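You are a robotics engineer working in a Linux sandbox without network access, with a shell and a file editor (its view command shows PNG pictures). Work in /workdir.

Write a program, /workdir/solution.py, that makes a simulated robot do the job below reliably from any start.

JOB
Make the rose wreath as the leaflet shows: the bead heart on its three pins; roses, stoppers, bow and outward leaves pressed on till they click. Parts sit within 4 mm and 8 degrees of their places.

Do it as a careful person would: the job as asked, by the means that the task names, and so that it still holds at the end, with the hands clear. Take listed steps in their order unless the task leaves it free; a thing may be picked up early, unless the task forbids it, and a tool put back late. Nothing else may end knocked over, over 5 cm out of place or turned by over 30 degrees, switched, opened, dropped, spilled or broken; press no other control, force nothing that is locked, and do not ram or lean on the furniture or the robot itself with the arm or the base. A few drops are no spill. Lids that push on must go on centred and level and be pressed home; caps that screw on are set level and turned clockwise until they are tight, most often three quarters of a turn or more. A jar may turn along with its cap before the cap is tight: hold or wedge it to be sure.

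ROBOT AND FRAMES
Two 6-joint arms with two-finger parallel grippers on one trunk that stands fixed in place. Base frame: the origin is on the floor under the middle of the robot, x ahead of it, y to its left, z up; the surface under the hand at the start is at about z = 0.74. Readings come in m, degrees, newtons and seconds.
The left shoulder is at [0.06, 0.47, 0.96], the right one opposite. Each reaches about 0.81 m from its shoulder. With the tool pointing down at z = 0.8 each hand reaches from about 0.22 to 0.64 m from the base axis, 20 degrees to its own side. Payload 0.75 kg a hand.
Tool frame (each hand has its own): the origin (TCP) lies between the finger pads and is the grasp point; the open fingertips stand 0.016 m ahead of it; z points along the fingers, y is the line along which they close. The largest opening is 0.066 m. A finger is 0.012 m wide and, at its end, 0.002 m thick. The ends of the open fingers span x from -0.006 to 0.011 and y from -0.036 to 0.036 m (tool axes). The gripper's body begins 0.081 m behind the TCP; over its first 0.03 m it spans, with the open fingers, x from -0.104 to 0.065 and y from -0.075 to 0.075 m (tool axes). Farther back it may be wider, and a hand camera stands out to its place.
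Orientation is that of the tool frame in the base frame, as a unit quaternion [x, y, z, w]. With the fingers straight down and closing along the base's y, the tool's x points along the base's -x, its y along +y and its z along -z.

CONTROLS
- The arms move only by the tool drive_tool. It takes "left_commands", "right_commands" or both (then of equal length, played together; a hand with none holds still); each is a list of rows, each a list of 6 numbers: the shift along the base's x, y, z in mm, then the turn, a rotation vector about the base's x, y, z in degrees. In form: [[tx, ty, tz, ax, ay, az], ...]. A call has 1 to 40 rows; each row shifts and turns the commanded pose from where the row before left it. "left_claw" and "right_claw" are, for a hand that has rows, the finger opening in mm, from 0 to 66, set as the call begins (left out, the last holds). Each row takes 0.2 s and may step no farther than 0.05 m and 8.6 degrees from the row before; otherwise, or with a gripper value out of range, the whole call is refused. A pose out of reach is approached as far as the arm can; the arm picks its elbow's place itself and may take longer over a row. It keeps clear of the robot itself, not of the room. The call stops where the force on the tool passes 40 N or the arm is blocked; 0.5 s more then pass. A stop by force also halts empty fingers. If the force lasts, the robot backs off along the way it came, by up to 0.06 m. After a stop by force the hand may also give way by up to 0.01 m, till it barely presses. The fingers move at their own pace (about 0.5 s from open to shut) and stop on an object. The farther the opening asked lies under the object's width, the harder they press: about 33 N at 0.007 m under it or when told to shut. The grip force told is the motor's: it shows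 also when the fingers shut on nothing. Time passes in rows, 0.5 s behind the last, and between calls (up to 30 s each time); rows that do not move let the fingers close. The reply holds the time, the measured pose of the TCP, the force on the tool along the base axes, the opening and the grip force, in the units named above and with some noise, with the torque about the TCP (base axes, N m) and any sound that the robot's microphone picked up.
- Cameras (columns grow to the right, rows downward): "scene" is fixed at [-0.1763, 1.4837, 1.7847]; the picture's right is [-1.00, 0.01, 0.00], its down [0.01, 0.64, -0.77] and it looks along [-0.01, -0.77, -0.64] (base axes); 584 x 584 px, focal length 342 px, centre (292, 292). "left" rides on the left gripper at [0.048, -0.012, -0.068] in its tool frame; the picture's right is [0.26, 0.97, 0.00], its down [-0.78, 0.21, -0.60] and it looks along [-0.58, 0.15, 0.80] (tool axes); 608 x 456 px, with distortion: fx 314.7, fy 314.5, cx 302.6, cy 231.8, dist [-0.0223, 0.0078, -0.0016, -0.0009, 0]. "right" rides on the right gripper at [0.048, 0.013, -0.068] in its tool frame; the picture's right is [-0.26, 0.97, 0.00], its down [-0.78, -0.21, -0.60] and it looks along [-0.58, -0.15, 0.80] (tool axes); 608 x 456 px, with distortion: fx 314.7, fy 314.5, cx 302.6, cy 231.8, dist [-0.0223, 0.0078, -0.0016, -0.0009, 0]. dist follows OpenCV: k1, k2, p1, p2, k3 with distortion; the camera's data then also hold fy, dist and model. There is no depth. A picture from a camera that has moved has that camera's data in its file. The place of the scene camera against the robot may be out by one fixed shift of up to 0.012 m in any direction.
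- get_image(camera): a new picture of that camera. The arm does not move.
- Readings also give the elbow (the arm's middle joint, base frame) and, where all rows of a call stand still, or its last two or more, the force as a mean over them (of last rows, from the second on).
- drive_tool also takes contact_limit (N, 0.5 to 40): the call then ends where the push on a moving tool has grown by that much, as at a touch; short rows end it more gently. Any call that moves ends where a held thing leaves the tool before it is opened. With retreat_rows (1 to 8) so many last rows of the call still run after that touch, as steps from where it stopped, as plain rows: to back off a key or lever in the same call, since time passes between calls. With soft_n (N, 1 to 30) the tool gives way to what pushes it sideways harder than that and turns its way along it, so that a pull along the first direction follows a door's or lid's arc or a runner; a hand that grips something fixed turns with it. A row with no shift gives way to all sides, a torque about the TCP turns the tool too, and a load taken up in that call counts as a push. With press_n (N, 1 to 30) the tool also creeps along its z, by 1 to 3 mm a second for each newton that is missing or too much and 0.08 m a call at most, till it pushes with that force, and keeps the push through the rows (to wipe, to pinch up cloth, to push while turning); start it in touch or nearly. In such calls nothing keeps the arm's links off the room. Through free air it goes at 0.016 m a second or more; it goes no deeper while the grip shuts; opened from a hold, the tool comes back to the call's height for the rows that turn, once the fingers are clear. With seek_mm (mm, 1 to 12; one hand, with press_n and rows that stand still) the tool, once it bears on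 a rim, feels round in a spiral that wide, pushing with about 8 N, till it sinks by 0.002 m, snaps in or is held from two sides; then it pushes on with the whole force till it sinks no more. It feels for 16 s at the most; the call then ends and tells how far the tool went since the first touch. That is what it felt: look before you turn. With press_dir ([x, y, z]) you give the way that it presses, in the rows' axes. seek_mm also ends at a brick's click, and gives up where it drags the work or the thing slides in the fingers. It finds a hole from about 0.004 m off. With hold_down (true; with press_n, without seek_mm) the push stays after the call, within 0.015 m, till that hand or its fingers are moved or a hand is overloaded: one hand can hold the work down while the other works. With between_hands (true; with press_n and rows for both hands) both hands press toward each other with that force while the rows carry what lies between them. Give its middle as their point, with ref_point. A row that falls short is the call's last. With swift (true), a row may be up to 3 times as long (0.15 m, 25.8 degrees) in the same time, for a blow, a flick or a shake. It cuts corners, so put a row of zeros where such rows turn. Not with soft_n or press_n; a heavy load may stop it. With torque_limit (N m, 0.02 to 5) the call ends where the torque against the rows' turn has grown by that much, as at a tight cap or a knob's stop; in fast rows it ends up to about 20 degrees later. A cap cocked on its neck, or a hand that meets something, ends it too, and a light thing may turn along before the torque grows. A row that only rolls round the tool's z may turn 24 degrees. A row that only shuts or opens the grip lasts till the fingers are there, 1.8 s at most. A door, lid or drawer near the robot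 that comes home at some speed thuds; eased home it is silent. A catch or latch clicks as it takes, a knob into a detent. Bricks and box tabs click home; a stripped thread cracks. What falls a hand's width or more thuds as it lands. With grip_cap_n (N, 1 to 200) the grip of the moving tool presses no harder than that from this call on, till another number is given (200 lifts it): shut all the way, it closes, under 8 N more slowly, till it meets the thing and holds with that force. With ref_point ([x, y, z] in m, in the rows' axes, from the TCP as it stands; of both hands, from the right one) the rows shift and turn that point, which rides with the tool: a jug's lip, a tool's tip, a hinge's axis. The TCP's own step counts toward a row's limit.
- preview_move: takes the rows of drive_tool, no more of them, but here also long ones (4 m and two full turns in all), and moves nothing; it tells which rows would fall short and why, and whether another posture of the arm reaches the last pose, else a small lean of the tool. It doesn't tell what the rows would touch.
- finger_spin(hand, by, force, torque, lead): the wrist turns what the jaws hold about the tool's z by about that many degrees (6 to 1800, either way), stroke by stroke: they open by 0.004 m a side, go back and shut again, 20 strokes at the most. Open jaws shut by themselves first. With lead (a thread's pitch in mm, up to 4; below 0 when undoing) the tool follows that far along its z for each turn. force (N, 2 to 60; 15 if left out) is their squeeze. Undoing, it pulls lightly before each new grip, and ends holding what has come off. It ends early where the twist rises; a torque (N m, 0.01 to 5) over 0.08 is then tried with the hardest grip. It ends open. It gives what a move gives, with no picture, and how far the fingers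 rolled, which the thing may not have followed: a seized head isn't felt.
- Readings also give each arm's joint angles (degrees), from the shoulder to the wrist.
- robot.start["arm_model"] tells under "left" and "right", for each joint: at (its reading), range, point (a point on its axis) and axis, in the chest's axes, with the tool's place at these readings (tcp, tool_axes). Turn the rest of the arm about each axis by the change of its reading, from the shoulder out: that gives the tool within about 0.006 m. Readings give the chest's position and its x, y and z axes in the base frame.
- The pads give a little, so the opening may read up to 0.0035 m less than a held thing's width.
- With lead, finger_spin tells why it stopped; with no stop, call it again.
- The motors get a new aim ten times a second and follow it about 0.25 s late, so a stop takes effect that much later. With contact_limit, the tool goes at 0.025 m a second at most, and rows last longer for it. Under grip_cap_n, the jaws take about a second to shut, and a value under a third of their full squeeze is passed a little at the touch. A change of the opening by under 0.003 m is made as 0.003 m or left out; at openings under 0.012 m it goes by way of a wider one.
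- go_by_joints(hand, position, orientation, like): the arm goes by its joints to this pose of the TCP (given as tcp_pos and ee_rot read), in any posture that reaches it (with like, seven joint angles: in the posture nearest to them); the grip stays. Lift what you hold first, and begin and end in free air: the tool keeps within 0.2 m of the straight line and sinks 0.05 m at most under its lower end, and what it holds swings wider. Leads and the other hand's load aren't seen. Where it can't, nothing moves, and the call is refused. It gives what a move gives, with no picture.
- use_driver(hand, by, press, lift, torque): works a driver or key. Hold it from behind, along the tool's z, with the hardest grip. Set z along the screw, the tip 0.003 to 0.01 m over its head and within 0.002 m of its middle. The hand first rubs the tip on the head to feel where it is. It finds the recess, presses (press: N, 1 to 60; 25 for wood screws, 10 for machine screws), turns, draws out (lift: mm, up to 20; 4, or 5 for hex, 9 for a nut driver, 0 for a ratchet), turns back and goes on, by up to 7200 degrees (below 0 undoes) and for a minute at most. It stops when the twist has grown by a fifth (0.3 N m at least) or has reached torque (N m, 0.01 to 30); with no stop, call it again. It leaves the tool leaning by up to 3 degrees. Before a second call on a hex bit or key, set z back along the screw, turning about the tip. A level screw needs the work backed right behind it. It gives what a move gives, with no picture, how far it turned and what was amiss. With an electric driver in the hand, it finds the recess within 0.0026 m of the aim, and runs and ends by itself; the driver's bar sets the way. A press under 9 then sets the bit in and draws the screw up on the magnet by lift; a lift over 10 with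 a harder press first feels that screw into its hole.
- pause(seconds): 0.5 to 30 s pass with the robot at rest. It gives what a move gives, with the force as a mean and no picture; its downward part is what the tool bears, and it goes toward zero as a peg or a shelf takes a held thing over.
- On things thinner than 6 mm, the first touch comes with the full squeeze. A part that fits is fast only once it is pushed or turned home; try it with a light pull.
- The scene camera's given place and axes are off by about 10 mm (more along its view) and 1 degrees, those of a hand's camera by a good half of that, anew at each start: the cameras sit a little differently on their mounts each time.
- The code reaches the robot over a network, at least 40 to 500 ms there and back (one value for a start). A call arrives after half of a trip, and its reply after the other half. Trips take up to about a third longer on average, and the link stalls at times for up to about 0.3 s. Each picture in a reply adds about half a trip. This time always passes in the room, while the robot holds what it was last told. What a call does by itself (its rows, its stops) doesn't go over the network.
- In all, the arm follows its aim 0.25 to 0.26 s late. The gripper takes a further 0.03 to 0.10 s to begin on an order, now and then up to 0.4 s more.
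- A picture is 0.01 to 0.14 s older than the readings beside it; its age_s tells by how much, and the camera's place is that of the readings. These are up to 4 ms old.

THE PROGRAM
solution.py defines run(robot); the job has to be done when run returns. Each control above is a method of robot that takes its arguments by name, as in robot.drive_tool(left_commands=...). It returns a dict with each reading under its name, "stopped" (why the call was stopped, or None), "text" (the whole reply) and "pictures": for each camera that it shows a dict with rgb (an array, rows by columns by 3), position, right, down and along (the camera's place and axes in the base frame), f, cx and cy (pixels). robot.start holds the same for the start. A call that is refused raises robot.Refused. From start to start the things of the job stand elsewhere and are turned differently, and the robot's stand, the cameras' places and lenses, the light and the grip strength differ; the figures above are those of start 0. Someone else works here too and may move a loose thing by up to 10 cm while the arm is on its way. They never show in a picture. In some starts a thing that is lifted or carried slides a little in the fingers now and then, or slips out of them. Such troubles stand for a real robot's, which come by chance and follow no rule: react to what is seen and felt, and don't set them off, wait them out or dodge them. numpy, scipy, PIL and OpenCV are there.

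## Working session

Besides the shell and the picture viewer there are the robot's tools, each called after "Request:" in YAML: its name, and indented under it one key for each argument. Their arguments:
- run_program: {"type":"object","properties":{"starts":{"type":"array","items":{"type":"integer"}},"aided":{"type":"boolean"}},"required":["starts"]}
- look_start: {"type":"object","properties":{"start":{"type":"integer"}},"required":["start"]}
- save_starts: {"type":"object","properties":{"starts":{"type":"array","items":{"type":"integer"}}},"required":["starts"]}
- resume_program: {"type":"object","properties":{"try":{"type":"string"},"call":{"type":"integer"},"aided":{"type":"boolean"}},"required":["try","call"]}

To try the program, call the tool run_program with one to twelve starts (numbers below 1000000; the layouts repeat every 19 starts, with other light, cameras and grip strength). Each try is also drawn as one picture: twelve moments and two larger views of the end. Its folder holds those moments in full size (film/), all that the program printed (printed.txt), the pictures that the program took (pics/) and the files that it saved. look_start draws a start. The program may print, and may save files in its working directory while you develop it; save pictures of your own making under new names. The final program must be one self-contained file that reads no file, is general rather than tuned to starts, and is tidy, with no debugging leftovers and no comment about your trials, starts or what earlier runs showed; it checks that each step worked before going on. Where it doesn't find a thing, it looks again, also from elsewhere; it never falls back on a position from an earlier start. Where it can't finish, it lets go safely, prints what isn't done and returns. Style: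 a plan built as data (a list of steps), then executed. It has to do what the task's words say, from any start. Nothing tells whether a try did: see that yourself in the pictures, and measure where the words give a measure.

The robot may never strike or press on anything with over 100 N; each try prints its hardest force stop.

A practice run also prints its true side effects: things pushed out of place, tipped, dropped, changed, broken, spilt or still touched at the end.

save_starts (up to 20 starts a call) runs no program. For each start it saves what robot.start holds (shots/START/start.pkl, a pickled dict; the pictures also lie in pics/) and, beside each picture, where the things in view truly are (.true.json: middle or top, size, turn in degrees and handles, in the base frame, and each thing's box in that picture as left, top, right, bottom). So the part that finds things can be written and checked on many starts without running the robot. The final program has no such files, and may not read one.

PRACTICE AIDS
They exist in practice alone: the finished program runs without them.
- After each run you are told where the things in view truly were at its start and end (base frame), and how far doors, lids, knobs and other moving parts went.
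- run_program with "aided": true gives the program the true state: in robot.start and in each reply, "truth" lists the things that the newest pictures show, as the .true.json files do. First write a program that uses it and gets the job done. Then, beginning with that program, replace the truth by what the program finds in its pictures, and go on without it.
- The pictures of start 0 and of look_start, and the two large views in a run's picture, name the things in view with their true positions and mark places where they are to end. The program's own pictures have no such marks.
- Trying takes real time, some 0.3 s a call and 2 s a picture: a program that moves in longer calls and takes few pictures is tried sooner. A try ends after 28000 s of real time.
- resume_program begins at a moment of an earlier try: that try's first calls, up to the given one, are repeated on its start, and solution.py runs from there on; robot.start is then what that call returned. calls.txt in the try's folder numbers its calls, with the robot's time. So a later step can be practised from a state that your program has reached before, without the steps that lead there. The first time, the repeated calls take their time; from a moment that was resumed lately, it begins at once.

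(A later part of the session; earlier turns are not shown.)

```bash
cd /workdir; wc -l src/*; cat src/d_calib.py src/h_bench.py
```

```text
   98 src/a_base.py
  171 src/b_arm.py
  118 src/c_view.py
  120 src/d_calib.py
   76 src/e_shapes.py
  237 src/f_find.py
  141 src/g_room.py
  301 src/h_bench.py
  644 src/j_job.py
   31 src/p_plan.py
 1937 total


# ---------------------------------------------------------------- the form and the calibration on it

def mirrored(*pairs):
    return [(x / 1000, s * y / 1000) for x, y in pairs for s in ((1, -1) if y else (1,))]


# The form's own frame: on the bench, x from the heart's tip toward its notch.
RED_PEGS = mirrored((30, 27))
CREAM_PEGS = mirrored((82, 36), (-61, 0))
PINK_PEGS = mirrored((78, 91), (27, 80), (-19, 28))
LEAF_PEGS = mirrored((140.7, 97.9), (39.3, 150.1))
BOW_PEG = (-0.126, 0.0)
PINS = mirrored((123, 0), (-46, 85))
PAD, RIM = 0.024, 0.023
ROSE_PEG_TOP, RIM_PEG_TOP, PIN_TOP = 0.044, 0.038, 0.041
GREEN_PEGS = ([(*p, PAD, ROSE_PEG_TOP) for p in RED_PEGS + CREAM_PEGS + PINK_PEGS]
              + [(*p, RIM, RIM_PEG_TOP) for p in LEAF_PEGS + [BOW_PEG]])
PAD_PEGS = len(RED_PEGS + CREAM_PEGS + PINK_PEGS)
PEG_MIDDLES = np.array([(x, y, (foot + top) / 2 - 0.0006) for x, y, foot, top in GREEN_PEGS])
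PEG_SHAPES = np.array([np.vstack([circle(0.0025, foot, 12), circle(0.0025, top - 0.0035, 12), circle(0.001, top, 12)])
                       + (x, y, 0) for x, y, foot, top in GREEN_PEGS])
ERROR_SPREAD = np.r_[[0.006] * 3, [0.008] * 3, 0.02, 0.008, 0.008, 0.05, 0.05, 0.05, [0.004] * 3, 0.003, 0.003, 0.001]


def green_spots(view):
    """Small dark green spots on a lighter ground, as rows of column, row and area."""
    smooth = blur(view.rgb, 0.8)
    red = smooth[..., 0]
    ground = cv2.morphologyEx(red, cv2.MORPH_CLOSE, disc(23))
    count, labels, boxes, middles = cv2.connectedComponentsWithStats(np.uint8((red < 0.62 * ground) & (ground > 45)))
    spots = []
    for i in range(1, count):
        x, y, w, h, area = boxes[i]
        if not 12 < area < 1200 or max(w, h) > 75 or not view.inside(np.array([[x, y], [x + w, y + h]]), 1).all():
            continue
        own = labels[y:y + h, x:x + w] == i
        r, g, b = smooth[y:y + h, x:x + w][own].mean(0)
        if g > 0.85 * r and b < 0.9 * g and area > 0.8 * cv2.contourArea(hull(np.argwhere(own))):
            spots.append((*middles[i], area))
    return np.reshape(spots, (-1, 3))


def guess_form(view):
    """The form's pose by the pattern of its pegs, and how many of them agree."""
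    spots = green_spots(view)
    found = view.on_plane(spots[:, :2], TABLE + PEG_MIDDLES[0, 2]) @ [1, 1j, 0] if len(spots) else []
    pegs = PEG_MIDDLES @ [1, 1j, 0]
    best, pose = 0, None
    first, second = np.array(list(itertools.permutations(range(PAD_PEGS), 2))).T
    for a, b in itertools.combinations(found, 2):
        if not 0.04 < abs(b - a) < 0.13:
            continue
        turns = (b - a) / (pegs[second] - pegs[first])
        for turn, i in zip(turns, first):
            if abs(abs(turn) - 1) < 0.12:
                placed = a + (pegs - pegs[i]) * turn
                score = np.exp(-(abs(placed[:, None] - found).min(1) / 0.007) ** 2).sum()
                if score > best:
                    origin = a - pegs[i] * turn
                    best, pose = score, level(origin.real, origin.imag, TABLE, np.angle(turn))
    return pose, best


def match_pegs(view, form, slack):
    """Note in the view which pegs it shows and where their middles are. Slack is in pixels. Returns their number."""
    blobs = green_spots(view)
    if len(blobs) < 3:
        return 0
    points, spots = apply(form, PEG_MIDDLES), blobs[:, :2]
    pixels = view.project(points)
    shifts = (spots[:, None] - pixels).reshape(-1, 2)
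    shifts = np.vstack([shifts[norm(shifts, axis=1) < slack], [0, 0]])
    gaps = norm(pixels[None, :, None] + shifts[:, None, None] - spots, axis=3).min(2)
    pixels = pixels + shifts[np.exp(-(gaps / min(9, slack)) ** 2).sum(1).argmax()]
    camera = view.camera
    for limit in (12, 7, 3):
        gaps = norm(pixels[:, None] - spots, axis=2)
        seen = np.flatnonzero(gaps.min(1) < min(limit, slack))
        own = gaps.argmin(1)[seen]
        if len(seen) < 3:
            return 0
        fit = least_squares(lambda v: np.r_[(view.project(points[seen], view.camera @ twist(v)) - spots[own]).ravel(),
                                            v / np.repeat([0.01, 0.05], 3)], np.zeros(6), loss="soft_l1")
        camera = view.camera @ twist(fit.x)
        pixels = view.project(points, camera)
    whole, middles = [], []
    for peg, spot in zip(seen, blobs[own]):
        m = cv2.moments(hull(view.project(apply(form, PEG_SHAPES[peg]), camera)))
        if 0.7 < spot[2] / m["m00"] < 1.45:
            whole.append(peg)
            middles.append(spot[:2] + pixels[peg] - np.array([m["m10"], m["m01"]]) / m["m00"])
    view.pegs, view.peg_pixels = np.array(whole, int), np.reshape(middles, (-1, 2))
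    return len(whole)


def peg_gaps(view, form):
    """How far the pegs of a view are, in pixels, from where this pose of the form puts them."""
    return view.project(apply(form, PEG_MIDDLES[view.pegs])) - view.peg_pixels


def adjust(arms, views, form):
    """Fit both arms' errors and the form's pose to the pegs seen in the views. Returns that pose."""
    def unpack(x):
        for i, arm in enumerate(arms):
            arm.set_errors(x[3 + 18 * i:21 + 18 * i] * ERROR_SPREAD)
        for view in views:
            view.refresh()
        return form @ level(x[0] * 0.02, x[1] * 0.02, 0, x[2] * 0.1)

    def misfit(x):
        pose = unpack(x)
        gaps = [peg_gaps(view, pose) / np.where(view.pegs < PAD_PEGS, 0.7, 1.5)[:, None] for view in views]
        return np.r_[np.concatenate(gaps).ravel(), x[:3] * 0.1, x[3:]]

    start = np.concatenate([np.zeros(3)] + [arm.errors / ERROR_SPREAD for arm in arms])
    return unpack(least_squares(misfit, start, loss="soft_l1", f_scale=1.5, ftol=1e-4).x)


# ---------------------------------------------------------------- what stands on the bench

STOCK = {"red rose": 2, "cream rose": 3, "pink rose": 6, "bead heart": 1, "leaf sprig": 4, "bow": 1, "stopper": 3}
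CALIBRATION_VIEWS = [  # turn, lean, range and sideways offset
    (0, 0, 0.26, 0), (50, -5, 0.24, 0), (90, 0, 0.28, 0), (25, 22, 0.2, 0.05), (0, 35, 0.2, 0),
    (-25, 22, 0.2, -0.05), (-90, 0, 0.28, 0), (-50, -5, 0.24, 0), (0, -20, 0.22, 0), (20, 5, 0.18, -0.05)]
SURVEY_VIEWS = {"right": [(0.45, -0.13, 5), (0.45, -0.36, 5), (0.23, -0.36, 0), (0.23, -0.12, 0)],
                "left": [(0.46, 0.2, 5), (0.48, 0.5, 5), (0.23, 0.5, 0), (0.23, 0.22, 0)]}
SAFE_HEIGHT = TABLE + 0.105
MAT_TINTS = (-9, 0.14), (-0.08, 0.3)


def home_for(form):
    """Where the form is to be kept: where it stands, but in easy reach and with room for the bow before the deck."""
    x = apply(form, (*BOW_PEG, 0))[0] - DECK_EDGE
    return shifted(form, (np.clip(x, 0.055, 0.085) - x, 0, 0))


class Part:
    """A part of the wreath. Slot is its pose on the form once it is there. If not sure, it may have tipped over."""

    def __init__(self, kind, pose, sure=True):
        self.kind, self.pose, self.sure, self.slot = kind, pose, sure, None
        self.look, self.grasp = LOOKS[kind], GRASPS[kind]

    @property
    def middle(self):
        return apply(self.pose, np.mean(self.grasp.posts, 0)[:3] * (1, 1, 0))


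class Bench:
    """The two arms and what their cameras have found."""

    def __init__(self, robot):
        self.robot = robot
        self.arms = [Arm(robot, side) for side in HANDS]
        self.form = self.form_home = self.leaflet = self.bare = None
        self.parts, self.clutter = [], []
        self.busy, self.doubts, self.surveys = set(self.arms), [], 0

    @property
    def placed(self):
        return [part for part in self.parts if part.slot is not None]

    # -- moving about

    def obstacles(self, without=None):
        posts = list(self.clutter)
        if self.form is not None:
            posts += posts_at(FORM_POSTS + [(x, y, 0.0025, top) for x, y, _, top in GREEN_PEGS]
                              + [(x, y, 0.002, PIN_TOP) for x, y in PINS], self.form)
        for part in self.others(without):
            posts += posts_at(part.grasp.posts, self.place_of(part))
        return Obstacles(posts, self.leaflet)

    def travel(self, arm, pose, hang=0.02, **options):
        """Take the tool up, across and down to a pose. Hang is how far a load reaches below the tool."""
        for other in self.busy - {arm}:
            self.park(other)
        self.busy.add(arm)
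        here, lowest = arm.pose, SAFE_HEIGHT + hang - 0.02
        first, last = (arm.eased(raised(m, max(lowest - m[2, 3], 0))) for m in (here, pose))
        if norm(pose[:2, 3] - here[:2, 3]) < 0.012 and norm(turn_between(here, pose)) < rad(12):
            stopped = arm.glide(pose, **options)
        else:
            path = arm.line(here, first, 0.03) + self.crossing(arm, first, last)
            if norm(arm.eased(pose) - pose) > 0.001:  # a long swing may overshoot: near full reach, aim the rest anew
                stopped = arm.follow(path) or arm.glide(pose, 0.025, **options)
            else:
                stopped = arm.follow(path + arm.line(last, pose, 0.025), **options)
        if stopped:
            raise Trouble(f"the {arm.side} arm was stopped on its way")

    def crossing(self, arm, first, last):
        """A swing from one pose to another, drawn in toward the shoulder where the leaflet is in the way."""
        q0, q1 = arm.joints_for(first), arm.joints_for(last)
        n = int(max(distance(first, last) / 0.035, abs(q1 - q0).max() / rad(8))) + 1
        obstacles, shares = Obstacles([], self.leaflet), np.arange(1, n + 1) / n
        for inward in (0, 0.04, 0.08, 0.12):
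            poses = np.array([arm.pose_at(q0 + (q1 - q0) * t) for t in shares])
            poses[:, 2, 3] = first[2, 3] + (last[2, 3] - first[2, 3]) * shares
            outward = poses[:, :2, 3] - arm.shoulder[:2]
            poses[:, :2, 3] -= outward / norm(outward, axis=1)[:, None] * (inward * np.sin(np.pi * shares))[:, None]
            if n < 3 or obstacles.clearance(poses[:-1], hand_points(arm.side, 0.066)).min() > 0.008:
                break
        return [*arm.joints_for(arm.eased(poses[:-1])), q1]

    def park(self, arm):
        side = np.sign(arm.shoulder[1])
        self.busy = {arm}
        self.travel(arm, tool_pose((0.3, 0.42 * side, 0.98), rad(-12) * side, 0))
        self.busy = set()

    def view_from(self, arm, point, turn=0, lean=0, far=0.24, aside=0, shoot=True):
        """Take a picture of a point from about this far; turn and lean are in degrees. None if out of reach."""
        pose = tool_pose((0, 0, 0), arm.bearing(point) + rad(turn), rad(lean))
        camera = pose @ arm.mount
        pose[:3, 3] = point + pose[:3, 1] * aside - camera[:3, :3] @ (0, -0.22, 0.975) * far - camera[:3, 3]
        pose[2, 3] = max(pose[2, 3], SAFE_HEIGHT)
        obstacles = Obstacles([], self.leaflet)
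        for back in np.arange(0, 0.25, 0.01):
            there = shifted(pose, rot_z(arm.bearing(point)) @ (-back, 0, 0))
            if arm.margin(there) > 0.2 and obstacles.clearance(there, hand_points(arm.side, 0.066)) > 0.01:
                self.travel(arm, there, rest=3, claw=0.066)
                return arm.look() if shoot else None
        return None

    # -- the form

    def calibrate(self):
        """Learn how each arm and its camera truly stand. It begins anew if the form is moved meanwhile."""
        guesses = [guess_form(View(arm, self.robot.start["pictures"][arm.side])) for arm in self.arms]
        for least in (6, 6, 4):
            form = self.study_form(self.seek_form(guesses), least)
            if form is not None:
                self.form, self.form_home = form, home_for(form)
                note("calib", errors=[a.errors for a in self.arms], form=form)  #dbg
                return
            guesses = []
            for arm in self.arms:
                arm.set_errors(np.zeros(18))
        raise Trouble("the cameras could not be calibrated on the form")

    def seek_form(self, guesses):
        """The form's rough pose: the best of these guesses, or of further ones from above the bench."""
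        for arm, (x, y, lean) in [(arm, place) for arm in self.arms for place in SURVEY_VIEWS[arm.side][::-1]]:
            if any(score >= 6 for _, score in guesses):
                break
            self.travel(arm, tool_pose((x, y / 2, 1.03), 0, rad(lean)), rest=3)
            guesses = guesses + [guess_form(arm.look())]
        form, score = max(guesses, key=lambda guess: guess[1])
        say("form guess", score, len(guesses))  #dbg
        if score < 4:
            raise Trouble("the heart form was not found")
        return form

    def study_form(self, form, least):
        """Fit both arms to the form's pegs from many sides. Returns the form's pose if enough views agree on it."""
        views = []
        for arm in self.arms:
            for number, way in enumerate(CALIBRATION_VIEWS):
                view = self.view_from(arm, apply(form, (0.02, 0, 0.03)), *way)
                if view is not None and match_pegs(view, form, 70) >= 6:
                    views.append(view)
                if views and number in (0, 2, len(CALIBRATION_VIEWS) - 1):
                    form = adjust(self.arms, views, form)
            misfits = np.array([np.median(norm(peg_gaps(view, form), axis=1)) for view in views])
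            say("calib", arm.side, len(views), np.sort(misfits)[-3:], abs(arm.errors / ERROR_SPREAD).max(), arm.errors[:3] * 1e3, np.degrees(arm.errors[3:12]))  #dbg
            if sum(view.arm is arm for view in views) < least or (misfits > 1.2).sum() > 6 - least:
                return None
        return form if max(abs(arm.errors / ERROR_SPREAD).max() for arm in self.arms) < 27 / least else None

    def place_of(self, part):
        return part.pose if part.slot is None else self.form @ part.slot

    def others(self, part):
        return [other for other in self.parts if other is not part]

    def cover(self, view, parts):
        """Mask of what these parts cover in a view."""
        mask = np.zeros_like(view.fingers)
        for part in parts:
            mask |= view.cover(part.look.pieces, self.place_of(part))
        return cv2.dilate(mask, disc(5))

    def locate_form(self, views, slot, without=None):
        """Take up the form's place anew, from its outline and its free pegs, above all the one at this slot."""
        def stands_at(peg, pose):
            return norm(peg.mean(0)[:2] - pose[:2, 3]) < 0.005

        free = [peg for peg in PEG_SHAPES if not any(stands_at(peg, part.slot) for part in self.placed)]
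        own = [peg for peg in free if stands_at(peg, slot)]
        outlines, pegs = [], []
        for view in views:
            hidden = self.cover(view, self.others(without))
            outlines.append(Sight(view, FORM, LOOKS["form"].mix, hidden, 0.3))
            pegs += [Sight(view, some, (-1, 0, 0), hidden, weight) for some, weight in ((free, 1), (own, 2)) if some]
        spread = np.array([0.003, 0.003, 1e-5, 1e-4, 1e-4, 0.01])
        for shift in [(0, 0, 0), *circle(0.011, n=6)]:
            rough = fit(outlines, shifted(self.form, shift), spread, (20, 12), self.form @ slot)
            result = fit(outlines + pegs, rough.pose, spread, (8, 5, 3, 3), rough.pose @ slot)
            say("   form", (result.pose @ slot - self.form @ slot)[:2, 3] * 1e3, np.degrees(yaw_of(result.pose)), "q", result.quality, result.seen)  #dbg
            if result.quality > 0.6:
                self.form = result.pose
                return True
        return False

    def find_form(self, views):
        """Find the form again, even if it has been moved far."""
        if not self.locate_form(views, np.eye(4)):
            for _, pose in spot(views, "form", Area.around(self.form[:3, 3], 0.35), 0.3)[:1]:
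                outlines = [Sight(view, FORM, LOOKS["form"].mix) for view in views]
                self.form = fit(outlines, pose, reaches=(16, 12, 8)).pose
                self.locate_form(views, np.eye(4))
        if distance(self.form, self.form_home) > 0.045:
            self.form_home = home_for(self.form)

    # -- the loose parts

    def survey(self):
        """Look over the whole bench, and list the loose parts and whatever else is in the way."""
        views, aside = [], (0, 0.04, -0.04)[self.surveys % 3]
        self.surveys += 1
        for arm in self.arms[::-1]:
            for x, y, lean in SURVEY_VIEWS[arm.side]:
                pose = tool_pose((x, y + aside * np.sign(y), 1.03), rad(-12) * np.sign(y), rad(lean))
                self.travel(arm, pose, rest=3, claw=0.066)
                note("survey")  #dbg
                views.append(arm.look())
        self.find_form(views)
        self.parts = self.placed
        for view in views:
            view.hide(self.cover(view, self.placed))
        self.take_stock(views)
        self.map_clutter(views)
        say("survey", {k: [(p.pose[:2, 3] * 1e3).round().astype(int).tolist() + ['?'] * (not p.sure) for p in self.parts if p.kind == k and p.slot is None] for k in STOCK}, None if self.leaflet is None else self.leaflet[:2, 3], len(self.clutter))  #dbg

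    def take_stock(self, views):
        """Add the likeliest candidates till each kind is complete.

        Last come mere strays, and those that lie far off or off the work mat or have given trouble there before."""
        mat = BENCH.plan(views, [view.tinted((-0.2, 0.14), (-0.08, 0.08)) - 0.5 for view in views], 0)[0] > 0
        mat = cv2.morphologyEx(mat.astype(np.uint8), cv2.MORPH_OPEN, disc(15))
        away = cv2.distanceTransform(1 - mat, cv2.DIST_L2, 5) * CELL

        def off_mat(part):
            return away[BENCH.cells(part.middle)] > 0.07

        def doubt(part):
            failures = sum(other.kind == part.kind and norm(other.middle - part.middle) < 0.02 for other in self.doubts)
            far = min(norm((part.middle - arm.shoulder)[:2]) for arm in self.arms) > 0.7
            return failures + (not part.sure) + 2 * far + 4 * off_mat(part)

        found = {kind: self.candidates(views, kind, BENCH, 0.6) for kind in STOCK}
        for doubtful, (kind, count) in itertools.product((False, True), STOCK.items()):
            if doubtful and self.count(kind) < count and is_round(kind):
                found[kind] += [part for part in self.strays(views, kind) if not off_mat(part)]
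            for part in sorted(found[kind], key=doubt):
                if self.count(kind) < count and (doubtful or not doubt(part)) and self.is_new(part):
                    part.sure = not doubtful or not is_round(kind) or off_mat(part)
                    self.parts.append(part)

    def count(self, kind):
        return sum(part.kind == kind for part in self.parts)

    def unknown(self, view):
        """Mask of the pixels that show neither the mat, nor the form, nor a listed part."""
        known = cv2.dilate(self.cover(view, self.parts) | view.cover(FORM, self.form), disc(13))
        return (1 - view.tinted(*MAT_TINTS)) * (1 - known)

    def strays(self, views, kind):
        """Unlisted things with a kind's size and some of its colour: they may be parts that have tipped over."""
        look, masks = LOOKS[kind], [self.unknown(view) for view in views]
        total, count = BENCH.plan(views, [mask - 0.5 for mask in masks], look.plane / 1.4)
        masks = [mask * view.tinted(look.warm, look.green) for mask, view in zip(masks, views)]
        coloured = BENCH.plan(views, masks, look.plane / 1.4)[0]
        share = blur(coloured / np.maximum(count, 1), 0.3 * GRASPS[kind].width / CELL)
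        matches = [(score * min(share[BENCH.cells(pose[:3, 3])], 0.3), pose)
                   for score, pose in best_matches(BENCH, total / np.maximum(count, 1), stencils(kind), 0.5)]
        say("   strays", kind, [(np.round(s, 3), (p[:2, 3] * 1e3).round().tolist()) for s, p in sorted(matches, key=lambda match: -match[0])[:5]])  #dbg
        return [Part(kind, pose, False) for score, pose in sorted(matches, key=lambda match: -match[0]) if score > 0.03]

    def is_new(self, part, without=None):
        """Whether no listed loose part is at this place already. Others may lie inside the bead heart."""
        rivals = [other for other in self.others(without)
                  if other.slot is None and (other.kind == "bead heart") == (part.kind == "bead heart")]
        return all(norm(part.middle - other.middle) > (0.034 if "rose" in other.kind else 0.022) for other in rivals)

    def candidates(self, views, kind, area, least):
        """Upright parts of a kind that stand free of the form, the likeliest first."""
        look, found = LOOKS[kind], []
        form = hull(apply(self.form, np.vstack(FORM) * 0.93)[:, :2])
        for group in [views] if kind == "bead heart" else [[view] for view in views]:
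            matches = spot(group, kind, area, least * (0.7 if kind == "bead heart" else 1))
            sights = [Sight(view, look.pieces, look.mix) for view in group] if matches else []
            for score, pose in matches:
                if look.turns > 1:
                    pose, quality, _ = fit(sights, pose, reaches=(12, 6, 4))
                    score *= quality
                if score > 0.6 * least and cv2.pointPolygonTest(form, pose[:2, 3].tolist(), False) < 0:
                    found.append((score, Part(kind, pose)))
        return [part for _, part in sorted(found, key=lambda match: -match[0])]

    def map_clutter(self, views):
        """Map the bare mat. The leaflet is told by its long front edge; other unknown things count as obstacles."""
        total, count = BENCH.plan(views, [view.tinted(*MAT_TINTS) for view in views], 0)
        self.bare = cv2.morphologyEx((total > 0.5).astype(np.uint8), cv2.MORPH_OPEN, disc(3))
        strip, patterns = box((0, 24), (-500 * LEAFLET_WIDTH, 500 * LEAFLET_WIDTH), (0,)), []
        for yaw in rad(np.arange(-24, 25, 2)):
            inner = footprint([strip], yaw)
            band = cv2.dilate(inner | footprint([strip - (0.024, 0, 0)], yaw), np.ones((1, 17))) - inner
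            patterns.append((yaw, (inner / inner.sum() - band / band.sum()).astype(np.float32)))
        matches = best_matches(BENCH, (0.5 - self.bare) * (count > 0), patterns, 0.5)
        farthest = BENCH.points[-1, 0, 0] - 0.1
        self.leaflet = next((pose for _, pose in matches if self.form[0, 3] < pose[0, 3] < farthest), None)
        strange = BENCH.plan(views, [self.unknown(view) for view in views], 0)[0]
        ground = cv2.morphologyEx(1 - self.bare, cv2.MORPH_OPEN, np.ones((65, 65)))
        clutter = cv2.erode(((strange > count - 0.5) & (count > 0) & (ground == 0)).astype(np.uint8), disc(5))
        self.clutter = [(x, y, 0.007, 0.05) for x, y in BENCH.points[::4, ::4][clutter[::4, ::4] > 0]]
```

```bash
cd /workdir; python3 -c "
import cv2,glob,numpy as np
fs=['000_left','000_right','005_left','008_left','012_left','022_right','025_right','029_right','035_right']
ims=[cv2.imread('runs/027_start93/pics/%s.png'%f) for f in fs]
g=np.vstack([np.hstack(ims[i*3:i*3+3]) for i in range(3)])
cv2.imwrite('view/a.png',g)
"; cat src/c_view.py
```

```text
# ---------------------------------------------------------------- pictures

# One finger in the tool's frame, y counted from its inner face.
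FINGER = np.vstack([box((-3, 8), (0, 2.8), (16.8,)), box((-25, 22), (5, 27), (-50,)), box((-25, 22), (5, 27), (-60,))])


def camera_pose(picture):
    axes = np.transpose([picture["right"], picture["down"], picture["along"]])
    return frame(Rotation.from_matrix(axes).as_matrix(), picture["position"])


def tints(rgb):
    """How much warmer than grey a colour is, and how much greener, whatever its brightness."""
    r, g, b = np.moveaxis(np.log(rgb + 6.0), -1, 0)
    return r - b, g - (r + b) / 2


def mat_colour(rgb):
    """The colour of the work mat: the bluest of the well-lit surfaces."""
    colours = blur(rgb.astype(np.float32), 2)[::4, ::4].reshape(-1, 3)
    warm, green = tints(colours)
    own = colours.mean(1) > 0.45 * np.percentile(colours.mean(1), 95)
    own &= warm < np.percentile(warm[own], 3) + 0.16
    own &= green < np.percentile(green[own], 10) + 0.05
    return np.median(colours[own], 0)


class View:
    """A picture of a hand camera, with the arm's joints as it was taken. The mat is grey (120) in it."""

    def __init__(self, arm, picture):
        self.arm, self.raw = arm, picture["rgb"]
        told = camera_pose(picture) @ inv(arm.told_mount)  # the camera's axes are told more exactly than the tool's
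        self.joints = arm.inverse(frame(told[:3, :3], arm.read("tcp_pos")))
        self.opening = arm.read("grip_width")
        self.focal = np.array([picture["f"], picture["fy"]])
        self.centre = np.array([picture["cx"], picture["cy"]]) - 0.5
        self.dist = np.array(picture["dist"][:4])
        self.refresh()
        fingers = [(FINGER + (0, self.opening / 2, 0)) * (1, side, 1) for side in (1, -1)]
        self.fingers = cv2.dilate(self.cover(fingers, self.tool), disc(9))
        self.hidden = self.fingers

    def hide(self, mask):
        self.hidden = self.hidden | mask

    def refresh(self):
        self.tool = self.arm.pose_at(self.joints)
        self.camera = self.tool @ self.arm.mount

    @property
    def rgb(self):
        return self.raw * (120 / self.arm.mat_colour).astype(np.float32)

    def project(self, points, camera=None):
        camera = self.camera if camera is None else camera
        p = (np.asarray(points) - camera[:3, 3]) @ camera[:3, :3]
        x, y = (np.clip(p[..., i] / np.maximum(p[..., 2], 1e-3), -9, 9) for i in (0, 1))
        k1, k2, p1, p2 = self.dist
        r2 = np.minimum(x * x + y * y, 4)
        k = 1 + k1 * r2 + k2 * r2 * r2
        bent = [x * k + 2 * p1 * x * y + p2 * (r2 + 2 * x * x), y * k + p1 * (r2 + 2 * y * y) + 2 * p2 * x * y]
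        return np.stack(bent, -1) * self.focal + self.centre

    def rays(self, pixels):
        flat = (np.reshape(pixels, (-1, 1, 2)) - self.centre) / self.focal
        flat = cv2.undistortPoints(flat, np.eye(3), self.dist).reshape(-1, 2)
        return np.c_[flat, np.ones(len(flat))] @ self.camera[:3, :3].T

    def on_plane(self, pixels, z):
        d = self.rays(pixels)
        return self.camera[:3, 3] + d * ((z - self.camera[2, 3]) / np.minimum(d[:, 2], -1e-3))[:, None]

    def inside(self, pixels, border=3):
        size = np.array(self.raw.shape[1::-1])
        return ((pixels > border) & (pixels < size - 1 - border)).all(-1)

    def cover(self, pieces, pose):
        """Mask of the pixels that these convex pieces cover."""
        mask = np.zeros(self.raw.shape[:2], np.uint8)
        for piece in pieces:
            corners = hull(self.project(apply(pose, piece)))
            cv2.fillConvexPoly(mask, np.round(corners * 16).astype(np.int32), 1, shift=4)
        return mask

    def tinted(self, warm, green):
        """Mask of the pixels whose tints lie in these ranges."""
        smooth = blur(self.rgb, 0.9)
        w, g = tints(smooth)
        return np.float32((warm[0] < w) & (w < warm[1]) & (green[0] < g) & (g < green[1]) & (smooth.max(2) > 38))

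    def coloured(self, look):
        """How far each pixel speaks for a thing, from 0 to 1. Overexposure bleaches colours, so there it is open."""
        bleached = self.tinted((look.warm[0] - 0.2, look.warm[1]), (look.green[0] - 0.03, look.green[1] + 0.15))
        return np.maximum(self.tinted(look.warm, look.green), 0.6 * bleached * (self.raw[..., 0] > 245))


def sample(image, pixels):
    pixels = np.asarray(pixels, np.float32)
    if not pixels.size:
        return np.zeros(pixels.shape[:-1] + image.shape[2:], image.dtype)
    grid = pixels.reshape(len(pixels), -1, 2)
    values = cv2.remap(image, grid[..., 0], grid[..., 1], cv2.INTER_LINEAR, borderMode=cv2.BORDER_REPLICATE)
    return values.reshape(pixels.shape[:-1] + image.shape[2:])


def disc(size):
    return cv2.getStructuringElement(cv2.MORPH_ELLIPSE, (size, size))


def blur(image, sigma):
    return cv2.GaussianBlur(image, (0, 0), sigma)


def hull(pixels):
    return cv2.convexHull(np.asarray(pixels, np.float32))[:, 0]
```

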